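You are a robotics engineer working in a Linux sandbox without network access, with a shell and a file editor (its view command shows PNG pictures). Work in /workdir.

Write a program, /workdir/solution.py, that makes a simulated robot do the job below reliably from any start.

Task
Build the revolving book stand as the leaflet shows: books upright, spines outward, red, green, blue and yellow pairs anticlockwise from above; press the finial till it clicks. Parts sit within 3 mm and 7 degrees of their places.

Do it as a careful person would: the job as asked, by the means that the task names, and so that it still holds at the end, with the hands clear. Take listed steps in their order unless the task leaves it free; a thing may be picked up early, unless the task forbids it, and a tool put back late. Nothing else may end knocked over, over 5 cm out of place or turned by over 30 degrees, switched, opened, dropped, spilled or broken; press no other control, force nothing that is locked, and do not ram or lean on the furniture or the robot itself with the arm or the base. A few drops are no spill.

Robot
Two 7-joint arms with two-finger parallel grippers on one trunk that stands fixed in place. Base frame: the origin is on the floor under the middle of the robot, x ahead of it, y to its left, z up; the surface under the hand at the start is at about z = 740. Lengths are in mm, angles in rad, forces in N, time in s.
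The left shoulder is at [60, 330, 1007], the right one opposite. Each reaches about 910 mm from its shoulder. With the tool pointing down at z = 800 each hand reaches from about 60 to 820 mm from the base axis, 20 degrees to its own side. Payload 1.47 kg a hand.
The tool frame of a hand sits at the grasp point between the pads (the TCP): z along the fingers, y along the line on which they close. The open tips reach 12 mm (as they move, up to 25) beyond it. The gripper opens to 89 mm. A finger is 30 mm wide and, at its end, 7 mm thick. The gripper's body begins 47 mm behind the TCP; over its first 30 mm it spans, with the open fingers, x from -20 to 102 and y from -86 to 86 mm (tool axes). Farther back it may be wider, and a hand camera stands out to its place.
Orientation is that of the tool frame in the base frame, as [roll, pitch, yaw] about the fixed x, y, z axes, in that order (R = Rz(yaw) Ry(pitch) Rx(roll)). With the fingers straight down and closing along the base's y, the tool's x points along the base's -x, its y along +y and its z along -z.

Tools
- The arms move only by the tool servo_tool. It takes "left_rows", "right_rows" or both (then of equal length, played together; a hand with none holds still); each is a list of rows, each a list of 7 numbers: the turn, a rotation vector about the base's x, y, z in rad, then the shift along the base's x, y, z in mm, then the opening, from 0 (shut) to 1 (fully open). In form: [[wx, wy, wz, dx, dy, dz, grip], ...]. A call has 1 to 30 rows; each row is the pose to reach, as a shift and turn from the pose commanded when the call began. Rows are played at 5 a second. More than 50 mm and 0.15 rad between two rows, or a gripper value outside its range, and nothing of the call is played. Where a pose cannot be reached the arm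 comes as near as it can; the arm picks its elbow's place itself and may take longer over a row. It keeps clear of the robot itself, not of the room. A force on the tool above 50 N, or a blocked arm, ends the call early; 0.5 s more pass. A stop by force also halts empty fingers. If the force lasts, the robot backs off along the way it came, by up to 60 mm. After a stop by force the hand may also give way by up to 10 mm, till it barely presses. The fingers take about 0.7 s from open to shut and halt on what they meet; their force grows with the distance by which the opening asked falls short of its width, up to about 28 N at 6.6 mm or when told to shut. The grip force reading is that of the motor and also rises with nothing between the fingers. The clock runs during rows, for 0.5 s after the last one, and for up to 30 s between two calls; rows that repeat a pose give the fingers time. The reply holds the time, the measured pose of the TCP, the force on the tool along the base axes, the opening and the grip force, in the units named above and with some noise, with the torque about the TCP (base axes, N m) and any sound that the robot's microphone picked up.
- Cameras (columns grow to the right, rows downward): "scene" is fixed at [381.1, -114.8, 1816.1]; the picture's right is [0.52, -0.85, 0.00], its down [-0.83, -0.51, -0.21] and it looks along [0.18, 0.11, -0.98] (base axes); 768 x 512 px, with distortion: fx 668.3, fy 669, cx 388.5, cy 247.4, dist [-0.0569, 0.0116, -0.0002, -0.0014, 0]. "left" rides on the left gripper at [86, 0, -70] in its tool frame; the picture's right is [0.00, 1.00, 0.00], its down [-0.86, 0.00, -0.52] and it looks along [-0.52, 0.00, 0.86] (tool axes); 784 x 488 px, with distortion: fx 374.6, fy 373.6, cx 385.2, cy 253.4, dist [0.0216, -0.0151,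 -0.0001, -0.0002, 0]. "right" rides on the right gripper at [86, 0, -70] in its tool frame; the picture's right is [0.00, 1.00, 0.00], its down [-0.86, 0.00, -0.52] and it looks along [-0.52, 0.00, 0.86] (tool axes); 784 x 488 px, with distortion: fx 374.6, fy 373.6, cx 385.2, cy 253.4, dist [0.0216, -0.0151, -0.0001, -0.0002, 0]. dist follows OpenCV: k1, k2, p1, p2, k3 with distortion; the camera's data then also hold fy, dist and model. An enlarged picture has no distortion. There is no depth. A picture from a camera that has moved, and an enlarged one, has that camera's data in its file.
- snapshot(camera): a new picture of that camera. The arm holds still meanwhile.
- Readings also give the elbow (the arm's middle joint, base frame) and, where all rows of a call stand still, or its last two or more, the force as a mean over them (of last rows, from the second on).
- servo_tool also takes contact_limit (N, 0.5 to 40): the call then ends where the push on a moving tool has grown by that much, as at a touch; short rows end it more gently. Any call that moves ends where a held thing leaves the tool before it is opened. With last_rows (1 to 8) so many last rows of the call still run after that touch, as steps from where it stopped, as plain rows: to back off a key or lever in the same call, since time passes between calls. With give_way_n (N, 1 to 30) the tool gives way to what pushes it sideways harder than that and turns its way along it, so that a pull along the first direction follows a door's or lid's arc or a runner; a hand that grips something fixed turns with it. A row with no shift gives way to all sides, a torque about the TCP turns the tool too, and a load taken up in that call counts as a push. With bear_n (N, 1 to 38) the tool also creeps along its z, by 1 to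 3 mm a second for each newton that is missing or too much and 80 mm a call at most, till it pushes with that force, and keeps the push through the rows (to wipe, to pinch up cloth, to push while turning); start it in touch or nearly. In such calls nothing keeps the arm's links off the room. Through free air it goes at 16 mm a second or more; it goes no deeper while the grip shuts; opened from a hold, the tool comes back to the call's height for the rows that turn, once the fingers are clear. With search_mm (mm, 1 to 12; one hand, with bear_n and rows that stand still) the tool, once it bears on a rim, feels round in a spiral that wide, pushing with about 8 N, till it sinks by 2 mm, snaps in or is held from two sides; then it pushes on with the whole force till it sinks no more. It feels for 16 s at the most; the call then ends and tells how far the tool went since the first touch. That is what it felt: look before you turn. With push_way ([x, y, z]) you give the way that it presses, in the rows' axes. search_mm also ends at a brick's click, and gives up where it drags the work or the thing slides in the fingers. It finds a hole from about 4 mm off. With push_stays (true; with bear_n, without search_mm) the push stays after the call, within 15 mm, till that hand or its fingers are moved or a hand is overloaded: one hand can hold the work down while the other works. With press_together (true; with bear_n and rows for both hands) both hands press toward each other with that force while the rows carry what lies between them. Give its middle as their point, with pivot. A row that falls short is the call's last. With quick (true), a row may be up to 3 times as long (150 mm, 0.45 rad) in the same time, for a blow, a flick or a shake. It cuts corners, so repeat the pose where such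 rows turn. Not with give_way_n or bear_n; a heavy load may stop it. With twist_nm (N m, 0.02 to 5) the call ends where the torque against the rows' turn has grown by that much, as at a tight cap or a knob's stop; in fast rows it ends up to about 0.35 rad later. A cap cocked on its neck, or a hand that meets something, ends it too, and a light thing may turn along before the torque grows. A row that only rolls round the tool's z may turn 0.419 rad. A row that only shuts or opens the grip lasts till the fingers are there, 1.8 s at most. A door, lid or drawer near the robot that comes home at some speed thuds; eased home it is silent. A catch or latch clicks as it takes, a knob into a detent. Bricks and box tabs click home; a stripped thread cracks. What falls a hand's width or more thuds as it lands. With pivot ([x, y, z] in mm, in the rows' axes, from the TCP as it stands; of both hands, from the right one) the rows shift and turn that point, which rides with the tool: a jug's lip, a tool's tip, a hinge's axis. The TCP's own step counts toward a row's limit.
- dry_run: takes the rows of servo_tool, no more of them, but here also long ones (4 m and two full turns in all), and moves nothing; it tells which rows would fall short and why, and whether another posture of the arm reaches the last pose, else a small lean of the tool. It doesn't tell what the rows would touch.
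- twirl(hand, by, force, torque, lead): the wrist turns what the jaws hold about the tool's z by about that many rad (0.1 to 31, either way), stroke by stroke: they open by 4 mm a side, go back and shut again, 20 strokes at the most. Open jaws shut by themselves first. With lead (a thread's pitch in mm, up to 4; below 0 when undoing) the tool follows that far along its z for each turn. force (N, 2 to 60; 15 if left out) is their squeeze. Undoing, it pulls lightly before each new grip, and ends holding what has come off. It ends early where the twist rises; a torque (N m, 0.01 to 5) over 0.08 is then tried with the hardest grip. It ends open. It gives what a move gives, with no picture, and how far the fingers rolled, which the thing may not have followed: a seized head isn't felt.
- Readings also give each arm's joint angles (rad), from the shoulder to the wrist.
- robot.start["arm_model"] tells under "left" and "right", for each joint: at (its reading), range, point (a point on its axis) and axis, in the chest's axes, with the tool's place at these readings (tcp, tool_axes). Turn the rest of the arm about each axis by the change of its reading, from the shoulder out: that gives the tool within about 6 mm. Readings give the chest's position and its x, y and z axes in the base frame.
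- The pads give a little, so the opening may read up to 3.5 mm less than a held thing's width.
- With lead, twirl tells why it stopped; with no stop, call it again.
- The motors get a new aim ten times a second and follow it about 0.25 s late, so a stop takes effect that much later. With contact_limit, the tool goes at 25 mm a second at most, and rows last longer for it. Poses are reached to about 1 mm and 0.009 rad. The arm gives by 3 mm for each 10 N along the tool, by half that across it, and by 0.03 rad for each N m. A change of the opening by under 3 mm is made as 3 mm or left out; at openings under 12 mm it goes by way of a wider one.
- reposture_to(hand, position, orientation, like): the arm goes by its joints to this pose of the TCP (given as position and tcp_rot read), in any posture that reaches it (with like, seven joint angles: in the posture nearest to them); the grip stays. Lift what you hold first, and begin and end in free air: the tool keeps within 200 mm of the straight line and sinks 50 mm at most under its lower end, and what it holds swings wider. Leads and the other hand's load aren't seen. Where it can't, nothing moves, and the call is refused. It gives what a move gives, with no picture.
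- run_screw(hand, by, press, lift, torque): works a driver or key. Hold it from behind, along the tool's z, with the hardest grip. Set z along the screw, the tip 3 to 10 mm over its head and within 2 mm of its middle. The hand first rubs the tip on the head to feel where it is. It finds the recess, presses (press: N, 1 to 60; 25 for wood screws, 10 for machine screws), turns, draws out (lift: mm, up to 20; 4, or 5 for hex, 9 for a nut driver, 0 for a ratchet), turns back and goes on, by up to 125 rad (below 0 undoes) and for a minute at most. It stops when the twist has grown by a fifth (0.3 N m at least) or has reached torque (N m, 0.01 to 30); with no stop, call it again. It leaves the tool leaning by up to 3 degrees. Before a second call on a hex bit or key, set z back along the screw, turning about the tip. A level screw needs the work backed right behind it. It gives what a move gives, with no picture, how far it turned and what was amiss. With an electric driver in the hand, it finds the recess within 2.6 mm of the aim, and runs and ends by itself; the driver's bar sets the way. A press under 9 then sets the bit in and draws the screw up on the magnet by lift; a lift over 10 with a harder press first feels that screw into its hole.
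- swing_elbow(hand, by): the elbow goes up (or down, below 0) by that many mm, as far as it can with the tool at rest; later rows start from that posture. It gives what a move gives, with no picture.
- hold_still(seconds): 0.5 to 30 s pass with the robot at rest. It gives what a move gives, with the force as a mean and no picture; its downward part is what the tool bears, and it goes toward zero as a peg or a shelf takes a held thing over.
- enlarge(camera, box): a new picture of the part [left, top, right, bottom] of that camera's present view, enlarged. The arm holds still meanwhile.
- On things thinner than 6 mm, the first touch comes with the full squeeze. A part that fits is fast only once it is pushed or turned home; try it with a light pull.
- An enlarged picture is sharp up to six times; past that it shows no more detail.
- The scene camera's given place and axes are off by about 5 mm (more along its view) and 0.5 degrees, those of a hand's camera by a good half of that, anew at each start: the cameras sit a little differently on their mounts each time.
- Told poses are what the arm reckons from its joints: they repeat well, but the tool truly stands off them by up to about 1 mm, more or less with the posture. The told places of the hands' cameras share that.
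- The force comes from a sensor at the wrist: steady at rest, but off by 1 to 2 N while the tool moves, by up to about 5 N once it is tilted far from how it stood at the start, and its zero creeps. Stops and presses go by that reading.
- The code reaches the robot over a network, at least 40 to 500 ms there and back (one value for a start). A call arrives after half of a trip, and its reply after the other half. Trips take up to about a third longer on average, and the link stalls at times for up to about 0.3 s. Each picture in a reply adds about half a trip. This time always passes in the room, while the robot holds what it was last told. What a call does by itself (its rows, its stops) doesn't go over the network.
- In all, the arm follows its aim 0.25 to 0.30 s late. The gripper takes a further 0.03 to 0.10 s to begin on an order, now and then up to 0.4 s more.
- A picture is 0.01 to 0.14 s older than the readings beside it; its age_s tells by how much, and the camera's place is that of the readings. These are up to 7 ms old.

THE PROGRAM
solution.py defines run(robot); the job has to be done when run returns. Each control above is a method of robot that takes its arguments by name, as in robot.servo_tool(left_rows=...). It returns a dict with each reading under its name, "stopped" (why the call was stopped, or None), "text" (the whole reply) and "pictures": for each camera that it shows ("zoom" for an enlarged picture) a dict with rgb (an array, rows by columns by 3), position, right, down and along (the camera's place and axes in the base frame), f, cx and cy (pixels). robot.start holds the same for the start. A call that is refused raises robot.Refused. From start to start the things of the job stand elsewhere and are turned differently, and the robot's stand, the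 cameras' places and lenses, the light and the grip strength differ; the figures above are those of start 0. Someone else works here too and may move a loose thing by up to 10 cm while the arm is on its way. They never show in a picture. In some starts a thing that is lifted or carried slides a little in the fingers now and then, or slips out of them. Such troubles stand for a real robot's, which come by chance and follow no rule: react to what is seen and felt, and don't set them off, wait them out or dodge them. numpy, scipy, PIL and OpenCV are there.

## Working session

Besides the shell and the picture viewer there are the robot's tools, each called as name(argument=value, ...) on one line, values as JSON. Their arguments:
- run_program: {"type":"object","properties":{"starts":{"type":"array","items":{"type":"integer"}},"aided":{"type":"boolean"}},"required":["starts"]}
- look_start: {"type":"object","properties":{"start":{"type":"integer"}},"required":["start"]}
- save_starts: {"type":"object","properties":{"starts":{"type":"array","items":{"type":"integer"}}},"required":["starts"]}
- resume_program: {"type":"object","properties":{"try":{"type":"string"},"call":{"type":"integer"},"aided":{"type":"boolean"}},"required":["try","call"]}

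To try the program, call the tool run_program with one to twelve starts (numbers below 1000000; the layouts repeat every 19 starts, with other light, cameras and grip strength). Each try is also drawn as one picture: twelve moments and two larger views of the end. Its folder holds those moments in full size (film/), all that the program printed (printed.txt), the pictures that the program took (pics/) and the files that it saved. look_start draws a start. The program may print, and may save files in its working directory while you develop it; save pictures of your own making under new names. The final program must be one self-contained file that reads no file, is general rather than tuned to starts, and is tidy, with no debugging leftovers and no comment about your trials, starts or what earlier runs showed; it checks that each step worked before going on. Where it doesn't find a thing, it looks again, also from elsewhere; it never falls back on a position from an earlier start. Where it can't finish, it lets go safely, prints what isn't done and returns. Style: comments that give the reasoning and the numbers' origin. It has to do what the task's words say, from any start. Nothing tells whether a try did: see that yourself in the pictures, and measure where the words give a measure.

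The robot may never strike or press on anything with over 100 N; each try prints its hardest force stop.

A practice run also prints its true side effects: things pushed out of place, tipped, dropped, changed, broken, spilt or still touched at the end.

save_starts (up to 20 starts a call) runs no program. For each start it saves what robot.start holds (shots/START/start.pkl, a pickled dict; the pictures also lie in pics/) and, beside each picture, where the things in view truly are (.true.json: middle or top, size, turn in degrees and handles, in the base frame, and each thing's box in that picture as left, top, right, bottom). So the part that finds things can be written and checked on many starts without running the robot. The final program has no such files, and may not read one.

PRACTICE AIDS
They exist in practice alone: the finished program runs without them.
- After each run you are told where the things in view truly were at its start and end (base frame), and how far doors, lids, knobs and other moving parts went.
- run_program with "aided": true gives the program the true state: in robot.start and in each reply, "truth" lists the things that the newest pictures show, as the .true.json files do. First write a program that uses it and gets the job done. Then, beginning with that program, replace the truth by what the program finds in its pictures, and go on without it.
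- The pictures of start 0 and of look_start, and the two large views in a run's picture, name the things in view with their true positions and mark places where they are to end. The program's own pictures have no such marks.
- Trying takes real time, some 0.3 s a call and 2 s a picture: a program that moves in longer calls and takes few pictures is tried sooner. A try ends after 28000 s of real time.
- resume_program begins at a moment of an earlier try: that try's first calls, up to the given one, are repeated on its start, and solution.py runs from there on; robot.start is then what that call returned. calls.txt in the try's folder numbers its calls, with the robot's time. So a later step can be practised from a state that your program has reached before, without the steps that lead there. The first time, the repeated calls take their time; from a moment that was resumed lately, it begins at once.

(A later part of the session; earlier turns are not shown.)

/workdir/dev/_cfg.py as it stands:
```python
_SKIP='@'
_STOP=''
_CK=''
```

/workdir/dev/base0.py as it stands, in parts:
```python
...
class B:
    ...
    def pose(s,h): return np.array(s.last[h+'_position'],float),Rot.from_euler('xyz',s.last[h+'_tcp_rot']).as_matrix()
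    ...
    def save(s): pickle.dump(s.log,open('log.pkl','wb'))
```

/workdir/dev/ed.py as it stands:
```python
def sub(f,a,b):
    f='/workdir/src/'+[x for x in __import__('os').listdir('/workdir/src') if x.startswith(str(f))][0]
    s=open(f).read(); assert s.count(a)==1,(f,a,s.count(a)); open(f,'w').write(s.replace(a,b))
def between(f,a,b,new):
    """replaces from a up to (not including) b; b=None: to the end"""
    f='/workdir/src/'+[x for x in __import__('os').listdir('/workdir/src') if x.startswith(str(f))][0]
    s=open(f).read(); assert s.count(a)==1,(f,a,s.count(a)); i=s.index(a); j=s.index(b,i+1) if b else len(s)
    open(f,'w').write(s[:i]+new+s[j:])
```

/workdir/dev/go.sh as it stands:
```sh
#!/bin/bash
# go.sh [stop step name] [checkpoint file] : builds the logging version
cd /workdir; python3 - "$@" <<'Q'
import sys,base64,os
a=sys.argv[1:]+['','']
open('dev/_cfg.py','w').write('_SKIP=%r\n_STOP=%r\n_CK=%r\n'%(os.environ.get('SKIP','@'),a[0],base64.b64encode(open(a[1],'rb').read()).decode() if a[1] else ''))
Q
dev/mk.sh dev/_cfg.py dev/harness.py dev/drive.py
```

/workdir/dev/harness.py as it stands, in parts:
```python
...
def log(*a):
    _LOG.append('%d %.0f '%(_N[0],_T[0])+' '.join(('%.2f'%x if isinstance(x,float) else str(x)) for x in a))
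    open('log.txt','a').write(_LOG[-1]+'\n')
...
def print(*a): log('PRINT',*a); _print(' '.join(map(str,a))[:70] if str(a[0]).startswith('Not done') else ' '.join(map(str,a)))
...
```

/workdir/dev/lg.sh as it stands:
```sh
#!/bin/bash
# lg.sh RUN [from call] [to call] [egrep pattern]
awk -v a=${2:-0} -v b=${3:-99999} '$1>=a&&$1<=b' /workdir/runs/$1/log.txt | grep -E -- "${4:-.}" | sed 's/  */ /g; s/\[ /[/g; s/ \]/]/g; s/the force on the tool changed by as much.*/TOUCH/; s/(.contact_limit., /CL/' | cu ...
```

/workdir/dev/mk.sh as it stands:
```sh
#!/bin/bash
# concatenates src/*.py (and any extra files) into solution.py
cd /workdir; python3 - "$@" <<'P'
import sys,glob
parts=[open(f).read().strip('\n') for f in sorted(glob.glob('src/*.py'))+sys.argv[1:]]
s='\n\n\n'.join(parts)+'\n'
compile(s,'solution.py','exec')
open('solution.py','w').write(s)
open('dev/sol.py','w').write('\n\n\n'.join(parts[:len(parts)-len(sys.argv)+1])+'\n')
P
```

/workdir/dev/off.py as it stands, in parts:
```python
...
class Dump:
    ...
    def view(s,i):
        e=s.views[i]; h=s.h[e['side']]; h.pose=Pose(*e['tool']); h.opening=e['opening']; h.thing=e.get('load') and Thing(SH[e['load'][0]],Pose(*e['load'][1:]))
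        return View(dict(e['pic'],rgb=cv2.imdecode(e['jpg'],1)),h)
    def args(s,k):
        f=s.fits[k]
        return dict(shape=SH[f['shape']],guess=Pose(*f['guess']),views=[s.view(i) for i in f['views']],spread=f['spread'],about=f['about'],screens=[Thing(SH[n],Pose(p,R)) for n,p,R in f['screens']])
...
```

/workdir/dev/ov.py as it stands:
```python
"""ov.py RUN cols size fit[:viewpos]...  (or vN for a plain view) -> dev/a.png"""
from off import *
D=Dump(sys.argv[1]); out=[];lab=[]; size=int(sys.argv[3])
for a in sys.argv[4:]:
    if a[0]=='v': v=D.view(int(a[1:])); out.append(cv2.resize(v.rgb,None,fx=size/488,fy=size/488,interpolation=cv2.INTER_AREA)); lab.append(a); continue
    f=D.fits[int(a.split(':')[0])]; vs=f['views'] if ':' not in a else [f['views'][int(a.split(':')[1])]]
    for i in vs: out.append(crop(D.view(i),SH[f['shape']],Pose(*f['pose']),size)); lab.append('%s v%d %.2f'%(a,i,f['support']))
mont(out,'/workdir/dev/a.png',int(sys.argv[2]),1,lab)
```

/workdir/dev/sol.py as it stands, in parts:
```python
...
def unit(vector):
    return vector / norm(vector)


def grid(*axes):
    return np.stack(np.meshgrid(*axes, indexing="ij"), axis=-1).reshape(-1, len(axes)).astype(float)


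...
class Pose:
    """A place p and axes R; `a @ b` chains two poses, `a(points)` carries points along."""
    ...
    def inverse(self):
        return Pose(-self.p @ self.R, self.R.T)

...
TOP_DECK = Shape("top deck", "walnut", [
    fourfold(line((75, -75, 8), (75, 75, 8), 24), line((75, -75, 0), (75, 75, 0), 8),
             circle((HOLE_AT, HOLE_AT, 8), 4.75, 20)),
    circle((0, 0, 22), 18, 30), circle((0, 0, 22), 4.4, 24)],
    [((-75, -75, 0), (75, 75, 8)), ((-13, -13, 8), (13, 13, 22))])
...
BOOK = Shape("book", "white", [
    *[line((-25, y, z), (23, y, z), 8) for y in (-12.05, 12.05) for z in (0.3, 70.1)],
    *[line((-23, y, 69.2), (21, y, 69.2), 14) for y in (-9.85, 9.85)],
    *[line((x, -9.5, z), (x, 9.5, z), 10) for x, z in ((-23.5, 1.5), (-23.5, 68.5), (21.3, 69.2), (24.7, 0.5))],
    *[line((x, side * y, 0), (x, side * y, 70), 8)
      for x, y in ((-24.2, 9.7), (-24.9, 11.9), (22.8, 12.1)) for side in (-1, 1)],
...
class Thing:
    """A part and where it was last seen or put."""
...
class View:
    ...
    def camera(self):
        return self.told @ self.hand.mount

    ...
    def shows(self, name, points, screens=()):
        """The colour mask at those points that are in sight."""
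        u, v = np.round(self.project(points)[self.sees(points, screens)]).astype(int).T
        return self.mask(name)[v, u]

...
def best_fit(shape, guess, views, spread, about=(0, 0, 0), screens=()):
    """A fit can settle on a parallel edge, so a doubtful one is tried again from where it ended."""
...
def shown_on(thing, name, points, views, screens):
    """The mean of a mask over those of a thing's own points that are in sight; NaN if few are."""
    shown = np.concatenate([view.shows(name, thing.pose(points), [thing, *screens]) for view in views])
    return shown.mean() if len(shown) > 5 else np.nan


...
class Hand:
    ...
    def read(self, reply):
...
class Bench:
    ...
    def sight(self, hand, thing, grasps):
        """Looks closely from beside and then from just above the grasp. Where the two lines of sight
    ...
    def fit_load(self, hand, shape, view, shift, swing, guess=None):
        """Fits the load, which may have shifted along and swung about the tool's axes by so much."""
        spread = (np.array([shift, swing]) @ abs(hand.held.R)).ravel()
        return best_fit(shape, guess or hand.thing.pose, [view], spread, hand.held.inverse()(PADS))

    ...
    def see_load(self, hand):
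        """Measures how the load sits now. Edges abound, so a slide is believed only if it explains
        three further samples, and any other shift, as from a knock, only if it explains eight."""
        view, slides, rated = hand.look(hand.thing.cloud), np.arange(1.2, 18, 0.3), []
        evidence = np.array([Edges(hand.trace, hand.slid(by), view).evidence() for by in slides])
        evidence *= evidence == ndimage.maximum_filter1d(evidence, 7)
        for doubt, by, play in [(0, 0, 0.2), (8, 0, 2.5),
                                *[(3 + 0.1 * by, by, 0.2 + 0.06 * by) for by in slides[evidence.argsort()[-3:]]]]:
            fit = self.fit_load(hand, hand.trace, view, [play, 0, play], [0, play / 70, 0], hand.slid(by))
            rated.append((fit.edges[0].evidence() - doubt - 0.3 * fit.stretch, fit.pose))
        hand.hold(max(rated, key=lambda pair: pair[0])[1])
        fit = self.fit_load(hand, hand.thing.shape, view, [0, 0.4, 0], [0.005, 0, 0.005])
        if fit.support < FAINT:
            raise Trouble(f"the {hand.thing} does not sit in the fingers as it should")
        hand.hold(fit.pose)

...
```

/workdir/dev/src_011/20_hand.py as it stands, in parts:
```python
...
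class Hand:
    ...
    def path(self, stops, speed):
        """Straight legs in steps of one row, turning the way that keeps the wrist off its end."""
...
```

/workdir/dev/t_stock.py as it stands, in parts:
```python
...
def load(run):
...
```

```bash
cd /workdir && W=170 dev/lg.sh 054_start196 776 802 ' \. |PICK|STEP|deck' | grep -v "fit#.*top deck.*s=0.[0-4]" | cut -c1-140 | tail -32; W=170 dev/lg.sh 054_start196 870 915 'PICK|SEE_LOAD|SETTLE|LOWER|PRINT|lower deck' | cut -c1-150; grep -h "LOWER top deck" runs/04[017]_*/log.txt runs/05[24]*/log.txt | grep "861.00" | sed -E 's/.* ([0-9.]+) *\] 861.00/\1/' | awk '{printf "%d\n",$1+0.5}' | sort -n | uniq -c | tr '\n' ';'
```

```text
776 1179 . l ser 13 [33.5 -54.7 0.1] -> [467.2, -37.5, 946.4] F [-0.9, 0.4, 0.0] o 26.00 j357 [0.7 -0.24 -0.62] 
777 1180 . l swi 1 [0 0 0] -> [466.7, -37.7, 946.1] F [-0.8, -0.3, 0.3] o 26.00 j357 [0.26 -0.07 -0.73] 
778 1180 fit#614 lower deck [214] s=0.93 [478. 7.24 765.49] yaw 3.45 lean [-0.17 -0.16] step [-0.48 -0.47 -0.99] [0.31 -0.27 0.3]
778 1180 STEP the top deck
779 1183 . l ser 8 [10.7 44.2 33.9] -> [477.5, 7.2, 980.2] F [-0.8, 0.2, -0.1] o 88.90 j357 [0.16 -0.03 0.01] 
780 1183 fit#618 lower deck [215] s=0.92 [478.63 7.11 765.82] yaw 3.34 lean [-0.07 0.11] step [0.72 0.05 0.33] [-0.27 0.12 -0.11]
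781 1186 . l ser 9 [-33.1 309.2 -34.] -> [444.6, 316.9, 946.6] F [-0.8, 0.0, 0.1] o 49.70 j357 [-0.14 -0.04 -0.01] 
782 1186 fit#619 top deck [216] s=0.98 [448.29 362.2 747.87] yaw -3.95 lean [0.07 0.3] step [0.24 0.99 0.46] [0.05 0.06 0.05]
783 1188 . l ser 3 [3.5 45.8 -0.1] -> [448.3, 362.4, 945.8] F [-0.8, 0.0, 0.1] o 49.70 j357 [-0.21 -0.05 -0.11] 
784 1189 . l ser 4 [0. -0. -131.] -> [448.4, 362.1, 815.0] F [-0.7, 0.0, 0.0] o 49.70 j357 [-0.22 0.01 -0.15] 
785 1189 fit#620 top deck [217] s=0.93 [448.16 362.46 747.48] yaw -3.95 lean [0.05 0.19] step [-0.14 0.22 -0.39] [0.11 -0.01 -0.]
785 1189 PICK top deck [448.51 362.46 748.] yaw -3.95 lean [0. 0.] up [-0. -0. 1.] bottom 748.00 grasp [448.51 362.46 781.76] yaw 176.05 lea
786 1191 . l ser 2 [0.2 0.2 -12.] -> [448.7, 362.9, 803.0] F [-0.8, 0.0, 0.2] o 49.70 j357 [-0.22 0.02 -0.17] 
787 1193 . l ser 5 [-0. -0.1 -21.2] CL5) -> [449.0, 362.4, 781.7] F [-0.7, 0.3, 0.3] o 49.70 j357 [-0.21 0.05 -0.19] 
788 1195 . l ser 1 [0. 0. 0.] -> [448.7, 362.4, 781.6] F [-1.1, -0.4, 0.7] o 35.90 j357 [-0.21 0.05 -0.18] 
789 1195 fit#621 top deck [218] s=0.94 [447.98 362.26 747.73] yaw -3.93 lean [0.06 0.1] step [-0.38 -0.02 -0.4] [0.02 0.06 -0.18]
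790 1196 . l ser 2 [0. 0. 4.] -> [448.5, 362.3, 784.9] F [-0.5, 0.2, -1.3] o 35.90 j357 [-0.21 0.04 -0.18] 
791 1197 . l ser 2 [0. 0. 7.9] -> [448.7, 362.3, 793.8] F [-0.7, 0.1, -1.3] o 35.90 j357 [-0.21 0.03 -0.17] 
792 1199 . l ser 3 [0. 0. 15.8] -> [448.5, 362.1, 809.5] F [-0.9, 0.1, -1.4] o 35.90 j357 [-0.22 0.01 -0.16] 
793 1200 . l ser 5 [0. 0. 145.6] -> [448.7, 362.3, 955.5] F [-0.5, 0.1, -1.4] o 35.90 j357 [-0.19 -0.05 -0.1] 
794 1203 . l ser 10 [30.6 -355.2 -0.1] -> [478.5, 6.4, 954.6] F [-0.8, 0.3, -1.4] o 35.90 j357 [0.23 -0.05 0.75] 
795 1204 . l ser 2 [0.1 0.1 -6.9] -> [479.1, 7.3, 947.9] F [-0.7, 0.1, -1.2] o 35.60 j357 [0.23 -0.05 0.75] 
796 1204 SEE_LOAD top deck n 90 moved [-0.17 -0.11 4.16] [0.14 0.16 0.06]
797 1206 . l ser 2 [0.3 0. -11.3] -> [479.4, 7.2, 936.9] F [-0.7, 0.0, -1.0] o 35.60 j357 [0.23 -0.06 0.75] 
798 1208 . l ser 7 [0. 0. -9.] CL5) -> [479.7, 6.8, 927.9] F [-0.7, 0.1, -1.3] o 35.60 j357 [0.22 -0.06 0.76] 
799 1210 . l ser 5 [0. 0. -24.7] CL10) -> [479.4, 6.9, 907.9] F [-3.6, 2.5, 6.5] o 35.60 j357 [0.22 -0.07 0.76] 
800 1212 . l ser 10 [0. 0. -12.7] CL5) -> [479.4, 6.9, 907.9] F [-1.1, 0.4, 0.4] o 35.60 j357 [0.22 -0.07 0.76] {'stopped': "stopped in row 
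800 1212 LOWER top deck None [478.7 7.02 869.74] 861.00
801 1212 SEE_LOAD top deck n 90 moved [-0.12 0.06 -0.01] [-0.06 -0.05 -0.01]
802 1214 . l ser 4 [0. 0. 34.3] -> [479.2, 7.2, 941.4] F [-0.9, 0.0, -1.2] o 35.60 j357 [0.23 -0.06 0.75] 
871 1319 LOWER top deck None [449.06 362.24 748.99] 748.00
882 1338 fit#712 lower deck [234, 235, 236, 237] s=0.86 [478.35 6.98 765.94] yaw 3.15 lean [-0.14 0.24] step [-0.33 -0.01 0.12] [-0.12 -0.06 -0.19]
884 1345 fit#717 lower deck [238] s=0.95 [478.56 6.93 765.89] yaw 3.11 lean [-0.06 0.19] step [0.27 -0.1 -0.05] [0.05 0.08 -0.04]
889 1351 PICK top deck [448.5 362.14 748.] yaw -11.25 lean [0. -0.] up [-0. -0. 1.] bottom 748.00 grasp [448.5 362.14 781.76] yaw 168.75 lean [-0. 0.]
900 1366 SEE_LOAD top deck n 86 moved [0.02 0.02 -0.1] [0.03 -0.06 0.05]
901 1368 SETTLE [-0.24 0.07 0.69] yaw -0.05 lean [0.02 0.19]
904 1373 LOWER top deck None [478.57 7.03 864.5] 861.00
905 1373 SEE_LOAD top deck n 86 moved [-0.28 0.07 3.11] [-0.12 -0. 1.13]
     20 861;     36 862;      7 865;      8 866;      9 867;      4 868;      8 869;      3 870;      1 883;      1 889;      1 891;      5 892;      4 895;
```

```bash
cd /workdir && W=170 dev/lg.sh 054_start196 796 796 'fit#' | cut -c1-140; cat dev/off.py | head -60; export OMP_NUM_THREADS=1; python3 dev/ov.py 054_start196 2 640 621 627
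```

```text
796 1204 fit#622 top deck [219] s=0.12 [478.66 7.37 913.99] yaw 3.08 lean [0.03 -0.06] step [0.07 -0. 0.01] [0. -0.01 0.]
796 1204 fit#623 top deck [219] s=0.41 [479.7 7.43 910.97] yaw 3.08 lean [-0.53 -0.1] step [0.95 0. -3.01] [-0. -0.57 -0.]
796 1204 fit#624 top deck [219] s=0.27 [481.65 7.54 899.19] yaw 3.09 lean [-2.17 -0.19] step [2.42 0. -1.44] [-0. -1.05 -0.]
796 1204 fit#625 top deck [219] s=0.32 [483.64 7.65 897.08] yaw 3.09 lean [-2.55 -0.21] step [4.33 -0. -0.26] [0. -1.15 0.]
796 1204 fit#626 top deck [219] s=0.42 [478.42 7.36 909.82] yaw 3.08 lean [-0.12 -0.07] step [-0.22 0. -0.25] [-0. 0.17 0.]
796 1204 fit#627 top deck [219] s=0.37 [478.41 7.47 909.82] yaw 3.02 lean [-0.12 -0.22] step [-0. 0.06 0.] [0.14 0. -0.06]
import sys,pickle,glob,time; sys.path.insert(0,'/workdir/dev')
from sol import *; from mont import mont
np.set_printoptions(precision=2,suppress=True,linewidth=170)
CAM=Pose([86,0,-70],np.array([[0,1,0],[-np.cos(.5431),0,-np.sin(.5431)],[-np.sin(.5431),0,np.cos(.5431)]]).T)
class FH:
    def __init__(s): s.mount=Pose(); s.balance=np.ones(3); s.opening=0; s.pose=Pose(); s.thing=None
def mkview(pic,h=None,opening=0):
    h=h or FH(); h.opening=opening; v=View(pic,h); v.tool=v.told@CAM.inverse(); return v
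def overlay(v,items,k=1,crop=None):
    img=cv2.resize(v.rgb,None,fx=k,fy=k,interpolation=cv2.INTER_CUBIC); U=[]
    for shape,pose in items:
        X=pose(shape.outline(pose.inverse()(v.camera.p))[:,:3]); X=X[v.sees(X)]
        for u in v.project(X):
            U.append(u); cv2.circle(img,tuple(np.round(((u+.5)*k-.5)*16).astype(int).tolist()),12,(255,0,255),-1,cv2.LINE_AA,4)
    if crop and U:
        c=((np.min(U,0)+np.max(U,0))/2*k).astype(int); x,y=np.clip(c-crop//2,0,np.array(img.shape[1::-1])-crop); img=img[y:y+crop,x:x+crop]
    return img
def score(samples,pose,views,sig=0.2):
    """mean edge strength near samples (callable eye->samples)"""
    tot=[]
    for v in views:
        class S: outline=staticmethod(samples)
        e=Edges(S,pose,v,np.zeros(6),np.zeros(3),())
        w=np.hypot(.6,sig*v.K[0,0]/norm(pose.p-v.camera.p))
        if len(e.points): tot.append((e.strengths/(1+(e.offsets/w)**2)).max(1))
    return np.concatenate(tot).mean()
import sol
SH={s.name:s for s in vars(sol).values() if isinstance(s,Shape)}
class Dump:
    def __init__(s,run):
        s.dir=glob.glob('/workdir/runs/'+(run if 'start' in run else run+'_*'))[0]
        d=pickle.load(open(s.dir+'/dump.pkl','rb')); s.views,s.fits=d['views'],d['fits']; s.h={}; s.d=d
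        for k in d['mount']: s.h[k]=FH(); s.h[k].mount=Pose(*d['mount'][k]); s.h[k].balance=d['balance'][k]; s.h[k].side=k
    def view(s,i):
        e=s.views[i]; h=s.h[e['side']]; h.pose=Pose(*e['tool']); h.opening=e['opening']; h.thing=e.get('load') and Thing(SH[e['load'][0]],Pose(*e['load'][1:]))
        return View(dict(e['pic'],rgb=cv2.imdecode(e['jpg'],1)),h)
    def args(s,k):
        f=s.fits[k]
        return dict(shape=SH[f['shape']],guess=Pose(*f['guess']),views=[s.view(i) for i in f['views']],spread=f['spread'],about=f['about'],screens=[Thing(SH[n],Pose(p,R)) for n,p,R in f['screens']])
def crop(v,shape,pose,size):
    X=pose(shape.outline(pose.inverse()(v.camera.p))[:,:3]); X=X[v.sees(X)]; U=v.project(X)
    if not len(U): return cv2.resize(v.rgb,(size,size))
    c=(U.min(0)+U.max(0))/2; k=size/((U.max(0)-U.min(0)).max()*1.15+10)
    img=cv2.warpAffine(v.rgb,np.array([[k,0,size/2-k*c[0]],[0,k,size/2-k*c[1]]]),(size,size),flags=cv2.INTER_CUBIC)
    for u in (U-c)*k+size/2: cv2.circle(img,tuple(np.round(u*16).astype(int).tolist()),12,(255,0,255),-1,cv2.LINE_AA,4)
    return img
def load_ck(path):
    import types,io
    m=types.ModuleType('_ck'); sys.modules['_ck']=m
    for c in (Job,Hand,View,Pose,Thing,Grasp,Table): setattr(m,c.__name__,c)
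    def vset(s,d):
        s.__dict__.update(d); s.rgb=cv2.imdecode(d['rgb'],1); s.smooth=cv2.GaussianBlur(s.rgb.astype(np.float32),(0,0),0.9); s.masks={}
    View.__setstate__=vset
    S={s.name:s for s in (FOOT,RING,LOWER_DECK,TOP_DECK,PARTITION,POST,FINIAL,BOOK,LEAFLET,*TRAYS)}
    class U(pickle.Unpickler):
        def persistent_load(s,i): return None if i=='robot' else S[i]
    return U(open(path,'rb')).load()[0]
```

View /workdir/dev/a.png

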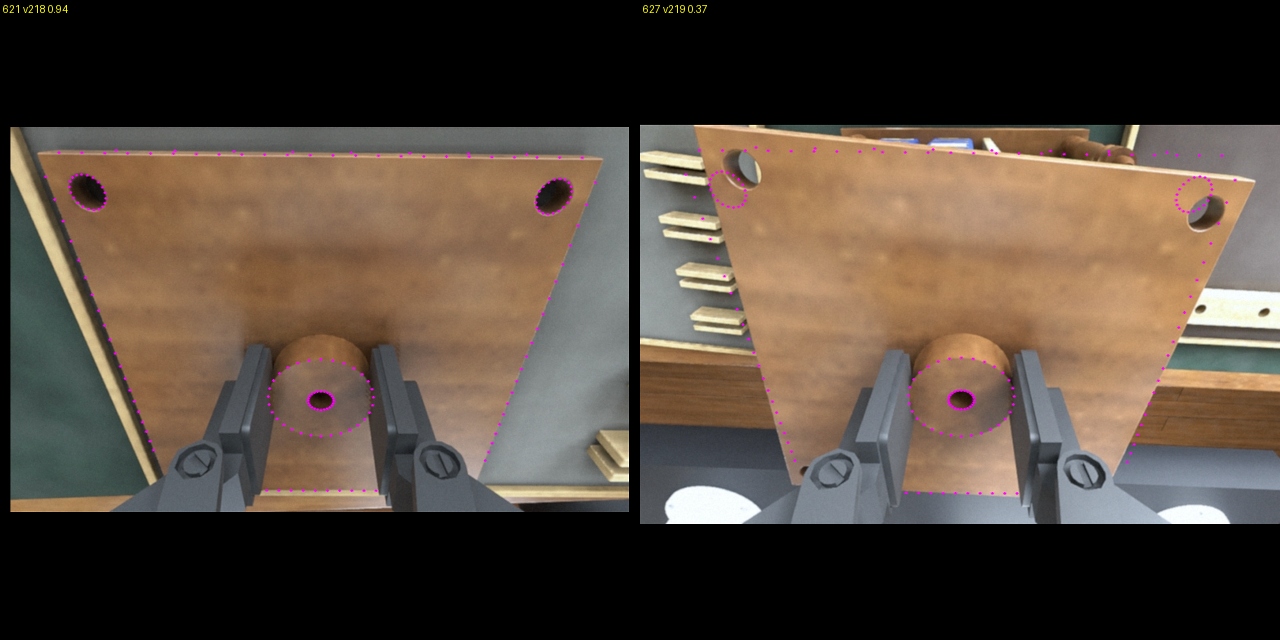

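```bash
cd /workdir && export OMP_NUM_THREADS=1 OPENBLAS_NUM_THREADS=1 && cat > dev/t_top.py <<'E'
from off import *
import re
for d in sorted(glob.glob('/workdir/runs/04[017]_*')+glob.glob('/workdir/runs/05[24]_*')):
    L=open(d+'/log.txt').read().split('\n'); ks=[int(re.search(r'fit#(\d+)',L[i-1]).group(1)) for i,l in enumerate(L) if 'SEE_LOAD top deck' in l]
    ss=[float(re.search(r's=([\d.]+)',L[i-1]).group(1)) for i,l in enumerate(L) if 'SEE_LOAD top deck' in l]
    if not ks or (min(ss)>0.85 and int(d[-3:])%10): continue
    D=Dump(d.split('/')[-1]); out=[]
    for k,s in list(zip(ks,ss))[:2]+list(zip(ks,ss))[2:][-1:]:
        a=D.args(k); f0=best_fit(**a)
        f=best_fit(TOP_DECK,f0.pose,a['views'],np.array([0.5,0.5,1,0.01,0.01,0.1]),a['about'])
        out.append('%.2f>%.2f d%s yaw%.1f'%(f0.support,f.support,(f.pose.p-f0.pose.p).round(1),np.degrees(f.step[5])))
    print(d[-3:],' | '.join(out))
E
python3 dev/t_top.py
```

```text
138 0.63>0.85 d[-1.1 -0.2 -0.9] yaw-0.1
139 0.84>0.89 d[-0.4  0.  -0.2] yaw-0.1
140 0.88>0.86 d[-0.1 -0.  -0. ] yaw0.0
142 0.86>0.84 d[-0. -0. -0.] yaw0.0
143 0.84>0.89 d[-0.1 -0.  -0.1] yaw0.1
144 0.85>0.84 d[-0.1  0.  -0. ] yaw0.0
145 0.84>0.82 d[-0.2  0.  -0. ] yaw0.2
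147 0.81>0.88 d[-0.5  0.1 -0.2] yaw-0.2
152 0.79>0.88 d[-0.3 -0.  -0.1] yaw0.0
148 0.80>0.87 d[-0.4  0.  -0.1] yaw-0.1
149 0.85>0.87 d[-0.4  0.  -0.2] yaw-0.1
150 0.81>0.85 d[-0.5  0.  -0.2] yaw-0.1
154 0.84>0.88 d[-0.3  0.  -0.2] yaw-0.2
155 0.84>0.84 d[-0.1 -0.  -0. ] yaw0.0
156 0.77>0.84 d[-0.5  0.  -0.2] yaw-0.1
157 0.62>0.81 d[-1.1 -0.2 -1. ] yaw0.3
160 0.91>0.91 d[-0.  -0.  -0.1] yaw0.0
162 0.82>0.91 d[-0.4  0.  -0.2] yaw-0.1
164 0.86>0.93 d[-0.3  0.  -0.1] yaw-0.1 | 0.43>0.86 d[-0.9 -0.2 -0.7] yaw2.1
166 0.83>0.88 d[-0.1  0.  -0.1] yaw0.2
168 0.75>0.85 d[-0.5  0.1 -0.1] yaw-0.1
169 0.81>0.85 d[-0.5 -0.  -0.2] yaw-0.0
170 0.91>0.91 d[-0.2  0.1 -0.1] yaw0.2 | 0.74>0.83 d[ 0.1 -0.2  0.4] yaw0.1 | 0.47>0.84 d[-0.3  0.3  2. ] yaw0.1
172 0.84>0.87 d[-0.1 -0.  -0.1] yaw0.0
176 0.78>0.87 d[-0.2  0.  -0.2] yaw-0.2
178 0.93>0.93 d[-0.  -0.  -0.2] yaw-0.0 | 0.62>0.84 d[-0.7 -0.1 -0.2] yaw-0.4
179 0.82>0.87 d[-0.4  0.1 -0.3] yaw-0.2
180 0.90>0.87 d[-0.  0.  0.] yaw0.0
182 0.79>0.89 d[-0.4  0.  -0.2] yaw-0.1
184 0.81>0.83 d[-0.7  0.1 -0.3] yaw0.0
185 0.85>0.89 d[-0.3  0.1 -0.1] yaw-0.1
186 0.81>0.85 d[-0.4  0.  -0.2] yaw-0.1
187 0.83>0.85 d[-0. -0. -0.] yaw0.0
190 0.87>0.91 d[-0.4 -0.  -0.1] yaw-0.0
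191 0.75>0.87 d[-0.5 -0.1 -0.5] yaw-0.1
193 0.81>0.89 d[-0.4  0.  -0.2] yaw-0.1
194 0.87>0.90 d[-0.4  0.  -0.2] yaw-0.1
196 0.37>0.85 d[-0.2 -0.1  0.1] yaw-4.7 | 0.32>0.81 d[-0.2 -0.   0.1] yaw-4.8 | 0.69>0.76 d[0.2 0.1 0.3] yaw-0.1
```

```bash
cd /workdir && python3 - <<'E'
import sys; sys.path.insert(0,'dev')
from ed import *
sub('30','''        fit = self.fit_load(hand, hand.thing.shape, view, [0, 0.4, 0], [0.005, 0, 0.005])
''','''        if hand.thing.shape is TOP_DECK:
            # Held by its round boss, it can twist as well; its outline is plain enough for a free fit.
            fit = self.fit_load(hand, TOP_DECK, view, [0.5, 0.5, 1], [0.01, 0.01, 0.1])
        else:
            fit = self.fit_load(hand, hand.thing.shape, view, [0, 0.4, 0], [0.005, 0, 0.005])
''')
E
W=400 dev/lg.sh 054_start188 700 1180 'STEP|PICK|PRINT' | sed -E 's/ lean \[[^]]*\]//g; s/grasp.*w / /' | cut -c1-170; echo; W=400 dev/lg.sh 054_start185 720 860 'STEP|PICK|PRINT|DRY' | sed -E 's/ lean \[[^]]*\]//g' | cut -c1-200
```

```text
716 1002 STEP blue book 2
721 1008 PICK blue book [555.41 -238.21 748.] yaw 177.83 up [-0. 0. 1.] bottom 748.00  24.00 room 15.00 cost 0.00 set 0.00
754 1055 STEP yellow book 1
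762 1064 PICK yellow book [561.91 -384.31 748.] yaw -20.03 up [0. -0. 1.] bottom 748.00  24.00 room 15.00 cost 0.00 set 0.00
770 1073 PRINT yellow book 1, attempt 1: the yellow book slipped out of the fingers
788 1111 PICK yellow book [463.85 -296.23 748.] yaw -179.05 up [-0. 0. 1.] bottom 748.00  24.00 room 15.00 cost 0.00 set 0.00
826 1164 STEP yellow book 2
838 1174 PICK yellow book [579.04 -390.73 821.06] yaw 158.86 up [0.14 -0.03 -0.99] bottom 748.00  24.00 room 15.00 cost 21.65 set -0.66
875 1241 PICK yellow book [640.67 -395.13 765.] yaw -30.40 up [-1. 0. -0.] bottom 740.00  70.00 room 15.00 cost 16.61 set -0.00
911 1288 PICK yellow book [688.5 -382.11 765.] yaw -119.96 up [-1. 0. -0.] bottom 740.00  24.00 room 15.00 cost 5.43 set 1.12
946 1346 PICK yellow book [669.79 -411.27 740.] yaw -30.18 up [0. -0. 1.] bottom 740.00  24.00 room 15.00 cost 0.00 set 0.00
972 1377 PRINT yellow book 2, attempt 1: the yellow book stands on its head
991 1400 PICK yellow book [473.07 -9.25 851.] yaw -86.87 up [0. 0. -1.] bottom 781.00  50.00 room 6.18 cost 22.92 set -0.82
1033 1472 PICK yellow book [638.31 -411.23 752.] yaw -158.72 up [0. -1. 0.] bottom 740.00  70.00 room 11.97 cost 16.15 set -0.00
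1064 1514 PICK yellow book [677.03 -447.66 752.] yaw 18.63 up [-0. -1. 0.] bottom 740.00  50.00 room 15.00 cost 4.83 set 1.12
1077 1536 PRINT yellow book 2, attempt 2: the yellow book slipped out of the fingers
1097 1562 PICK yellow book [676.81 -447.51 752.] yaw -139.19 up [0. -1. -0.] bottom 740.00  50.00 room 13.26 cost 5.86 set -0.82
1136 1635 PICK yellow book [676.08 -411.62 740.] yaw -90.23 up [-0. 0. 1.] bottom 740.00  24.00 room 15.00 cost 0.00 set 0.00
1170 1680 STEP checking the posts
1178 1693 STEP checking yellow book 2

731 1065 STEP yellow book 2
737 1072 PICK yellow book [573.22 -407.39 748.] yaw 73.57 up [-0. 0. 1.] bottom 748.00 grasp [578.74 -388.68 824.92] yaw -106.43 w 24.00 room 15.00 cost 0.00 set 0.00
746 1084 PRINT yellow book 2, attempt 1: the yellow book slipped out of the fingers
762 1130 PICK yellow book [552.08 -43.5 765.] yaw 91.44 up [1. -0. -0.] bottom 740.00 grasp [572.96 -77.99 801.47] yaw -178.56 w 70.00 room 12.69 cost 21.67 set -0.00
784 1165 DRY 6 [0.5 0.1 -1.5 -19.1 6.6 -158.1 0.9] every row is in reach
785 1165 DRY 6 [0.5 0.1 -1.5 -19.1 6.6 -158.1 0.9] every row is in reach
789 1171 DRY 4 [0.4 -0.2 -0. 35.3 -30.2 -159.6 0.4] every row is in reach
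790 1171 DRY 4 [0.4 -0.2 -0. 35.3 -30.2 -159.6 0.4] every row is in reach
796 1177 DRY 4 [0.4 -0.2 -0. -4.9 -8.3 -45.6 0.4] every row is in reach
797 1177 DRY 4 [0.4 -0.2 -0. -4.9 -8.3 -45.6 0.4] every row is in reach
797 1177 PICK yellow book [549.96 -526.5 765.] yaw 60.00 up [1. 0. 0.] bottom 740.00 grasp [530.12 -560.86 787.96] yaw 60.00 w 24.00 room 15.00 cost 5.43 set 1.12
810 1196 DRY 7 [-1.6 -0. 0.8 -10.1 25.1 -35.3 0.] every row is in reach
827 1230 PRINT yellow book 2, attempt 2: the right arm fell short of its aim
846 1266 PICK yellow book [532.03 -556.11 740.] yaw 119.75 up [-0. -0. 1.] bottom 740.00 grasp [522.36 -539.18 816.92] yaw 119.75 w 24.00 room 15.00 cost 0.00 set 0.00
```

```bash
cd /workdir && export OMP_NUM_THREADS=1; for r in "828 836" "938 945" "968 972" "1178 1181"; do W=120 dev/lg.sh 054_start188 $r 'fit#.* book' | cut -c1-110 | awk '{print $1,$3,$5,$6}' | tr '\n' ';'; echo; done; W=900 dev/lg.sh 054_start188 770 788 RESTOCK | grep -o "yellow book[^;]*"
```

```text
831 fit#669 [217] s=0.85;831 fit#670 [217] s=0.83;831 fit#671 [217] s=0.68;836 fit#672 [218] s=0.84;
940 fit#688 [228] s=0.79;940 fit#689 [228] s=0.79;943 fit#690 [229] s=0.75;943 fit#691 [229] s=0.75;943 fit#692 [229] s=0.69;
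972 fit#716 [237] s=0.79;
1181 fit#811 [275] s=0.93;
yellow book [580. -392. 820.] 159 up [0.08 -0.03 -1.]
yellow book [465. -297. 747.] -180
```

```bash
cd /workdir && export OMP_NUM_THREADS=1; python3 dev/ov.py 054_start188 3 380 669 672 688 690 716 811
```

```text
(no output)
```

View /workdir/dev/a.png

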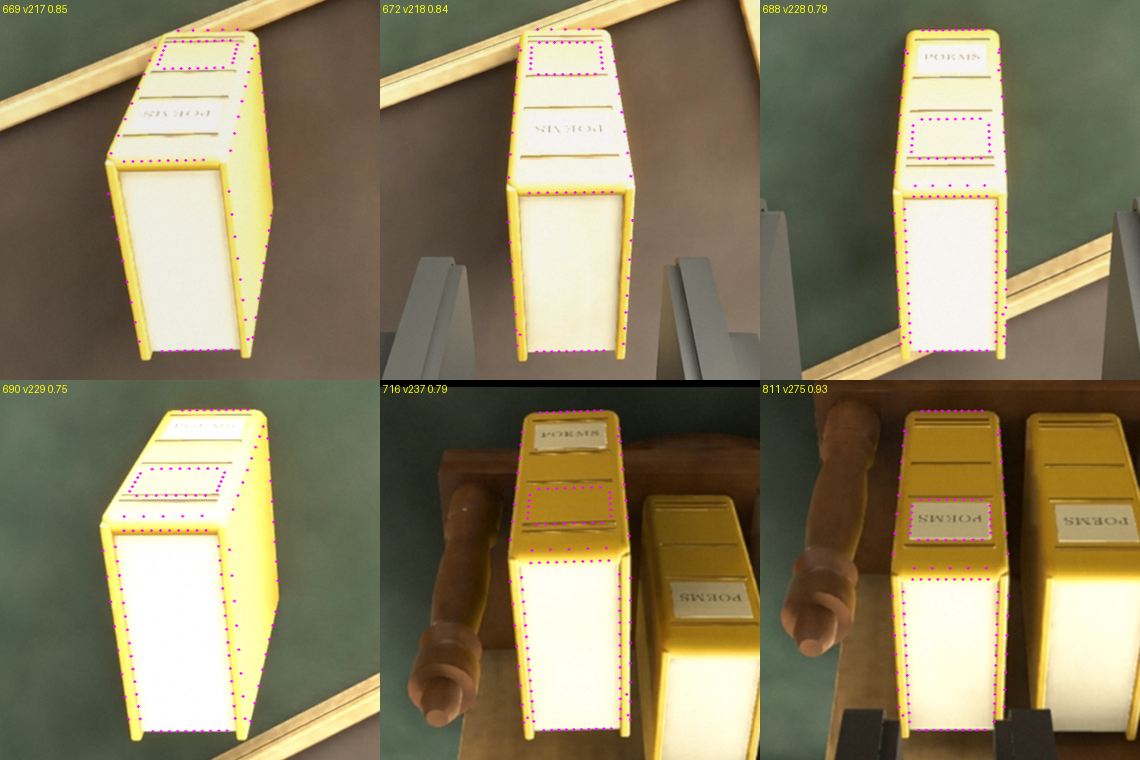

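```bash
cd /workdir && export OMP_NUM_THREADS=1 OPENBLAS_NUM_THREADS=1 && dev/go.sh && cat > dev/t_print.py <<'E'
from off import *
import re
def printed(book,z,v,screens):
    pts=grid((25.2,),np.linspace(-6,6,25),z+np.linspace(-2.5,2.5,6))
    s=v.shows('paper',book.pose(pts),[book,*screens])
    if len(s)<len(pts): return np.nan
    s=s.reshape(25,6); return np.sqrt(((s-ndimage.uniform_filter1d(s,7,axis=0))**2).mean())
R=[]
for d in sorted(sum((glob.glob('/workdir/runs/'+a+'*') for a in sys.argv[2:]),[])):
    L=open(d+'/log.txt').read().split('\n'); D=Dump(d.split('/')[-1]); best={}
    for l in L:
        m=re.search(r'fit#(\d+) book \[(\d+)\] s=([\d.]+)',l)
        if m and float(m.group(3))>max(0.7,best.get(m.group(2),(0,))[0]): best[m.group(2)]=(float(m.group(3)),int(m.group(1)))
    for s,k in best.values():
        f=D.fits[k]
        if D.views[f['views'][0]].get('load'): continue
        a=D.args(k); v=a['views'][0]; b=Thing(BOOK,Pose(*f['pose']))
        lo,mi,hi=(shown_on(b,"paper",grid((25.2,),np.linspace(-6,6,5),z+np.linspace(-4,4,4)),[v],a['screens']) for z in (18,35,52))
        if np.isnan(lo+mi+hi): continue
        R.append([int(d[-3:]),k,lo,mi,hi,printed(b,18,v,a['screens']),printed(b,52,v,a['screens']),unit(b.pose.inverse()(v.camera.p)-[25,0,35])[0],b.pose.p[2]])
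np.save(sys.argv[1],R)
E
(python3 dev/t_print.py /tmp/p1.npy 052 040 & python3 dev/t_print.py /tmp/p2.npy 054 047; wait); python3 - <<'E'
import numpy as np; np.set_printoptions(precision=3,suppress=True,linewidth=150)
R=np.vstack([np.load('/tmp/p1.npy'),np.load('/tmp/p2.npy')]); print(len(R))
b=R[:,4]-np.maximum(R[:,2],R[:,3]); print('label seen by brightness',(b>0.35).mean(), 'on deck',(b[R[:,8]>775]>0.35).mean())
print('plain',np.nanpercentile(R[:,5],[5,50,90,99,100]),'label',np.nanpercentile(R[:,6],[0,1,5,50,95]))
W=R[b<0.35]; print(len(W)); print(W[np.argsort(W[:,6]/W[:,5])][:25]); print(np.nanpercentile(W[:,6]/W[:,5],[10,25,50,75]))
print(R[np.argsort(R[:,6]/R[:,5])][:10])
E
```

```text
1494
label seen by brightness 0.9785809906291834 on deck 0.9958437240232751
plain [0.005 0.011 0.022 0.037 0.098] label [0.001 0.007 0.014 0.045 0.089]
32
[[188.    688.      5.509   5.4     5.443   0.025   0.002   0.521 738.131]
 [188.    693.      5.569   5.515   5.552   0.021   0.002   0.47  738.811]
 [188.    669.      5.479   5.39    5.311   0.026   0.003   0.399 816.646]
 [188.    672.      5.512   5.454   5.395   0.024   0.003   0.521 817.45 ]
 [137.    694.      5.523   5.071   5.387   0.054   0.007   0.463 738.977]
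 [137.    689.      5.52    5.078   5.397   0.044   0.006   0.533 738.694]
 [188.    690.      5.565   5.433   5.486   0.01    0.002   0.302 738.82 ]
 [137.    691.      5.531   5.036   5.359   0.026   0.006   0.299 738.639]
 [188.    716.      4.781   3.656   3.641   0.037   0.01    0.422 780.206]
 [137.    717.      4.908   3.657   3.618   0.04    0.026   0.429 780.079]
 [167.    387.      4.204   4.327   4.389   0.071   0.106   0.035 746.028]
 [167.    607.      4.083   3.972   4.41    0.027   0.047   0.069 752.893]
 [167.    396.      4.191   4.382   4.592   0.03    0.083   0.02  746.561]
 [138.    648.      5.413   5.527   5.549   0.005   0.013   0.33  745.398]
 [181.    603.      5.088   5.404   5.54    0.008   0.027   0.32  738.019]
 [169.    546.      5.029   5.256   5.561   0.006   0.024   0.335 746.069]
 [188.    597.      5.384   5.507   5.575   0.004   0.023   0.472 746.794]
 [143.    544.      5.08    5.479   5.569   0.004   0.024   0.494 738.56 ]
 [162.    532.      4.918   5.301   5.505   0.008   0.046   0.47  738.844]
 [169.    549.      5.036   5.244   5.569   0.005   0.032   0.486 746.841]
 [181.    606.      4.868   5.219   5.411   0.008   0.052   0.496 738.552]
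 [188.    594.      5.171   5.362   5.526   0.004   0.027   0.317 746.611]
 [168.    662.      5.202   5.363   5.516   0.003   0.019   0.321 740.111]
 [179.    735.      5.045   5.301   5.504   0.007   0.053   0.485 739.441]
 [138.    651.      5.445   5.562   5.57    0.004   0.029   0.487 746.822]]
[0.104 0.258 3.901 7.476]
[[188.    688.      5.509   5.4     5.443   0.025   0.002   0.521 738.131]
 [188.    693.      5.569   5.515   5.552   0.021   0.002   0.47  738.811]
 [188.    669.      5.479   5.39    5.311   0.026   0.003   0.399 816.646]
 [188.    672.      5.512   5.454   5.395   0.024   0.003   0.521 817.45 ]
 [137.    694.      5.523   5.071   5.387   0.054   0.007   0.463 738.977]
 [137.    689.      5.52    5.078   5.397   0.044   0.006   0.533 738.694]
 [188.    690.      5.565   5.433   5.486   0.01    0.002   0.302 738.82 ]
 [143.    333.      4.825   5.039   5.578   0.004   0.001   0.319 738.956]
 [137.    691.      5.531   5.036   5.359   0.026   0.006   0.299 738.639]
 [174.    375.      4.121   4.181   4.728   0.098   0.026   0.073 748.029]]
```

```bash
cd /workdir && export OMP_NUM_THREADS=1 OPENBLAS_NUM_THREADS=1 && python3 - <<'E'
import sys; sys.path.insert(0,'dev')
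from ed import *
between('16','def label_is_low','def lying_finial','''def lettering(book, z, views, screens):
    """How much the spine's lightness flickers crosswise at a height; NaN if that is out of sight."""
    points = book.pose(grid((25.2,), np.linspace(-6, 6, 25), z + np.linspace(-2.5, 2.5, 6)))
    shown = [view.shows("paper", points, [book, *screens]) for view in views]
    rows = np.array([patch.reshape(25, 6) for patch in shown if len(patch) == len(points)])
    return np.std(rows - ndimage.uniform_filter1d(rows, 7, axis=1)) if len(rows) else np.nan


def label_is_low(book, views, screens):
    """The label is 0.8 to 1.3 lighter than the spine, on the scale of the "paper" map. In glare it is
    barely lighter, but its lettering still flickers some five times as much as the bare spine."""
    low, middle, high = (shown_on(book, "paper", grid((25.2,), np.linspace(-6, 6, 5), z + np.linspace(-4, 4, 4)),
                                  views, screens) for z in (18, 35, 52))
    margin = 0 if lettering(book, 18, views, screens) > 3 * lettering(book, 52, views, screens) else 0.35
    return low > middle + margin and low > high + margin


''')
E
dev/go.sh && cat > dev/t_p2.py <<'E'
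from off import *
for run,ks in (('054_start188',(669,672,688,690,693,716,811,594,597)),('040_start137',(694,689,717)),('040_start143',(333,544))):
    D=Dump(run); print([(k,bool(label_is_low(Thing(BOOK,Pose(*D.fits[k]['pose'])),D.args(k)['views'],D.args(k)['screens']))) for k in ks])
E
python3 dev/t_p2.py
```

```text
[(669, True), (672, True), (688, True), (690, True), (693, True), (716, True), (811, False), (594, False), (597, False)]
[(694, True), (689, True), (717, True)]
[(333, False), (544, False)]
```

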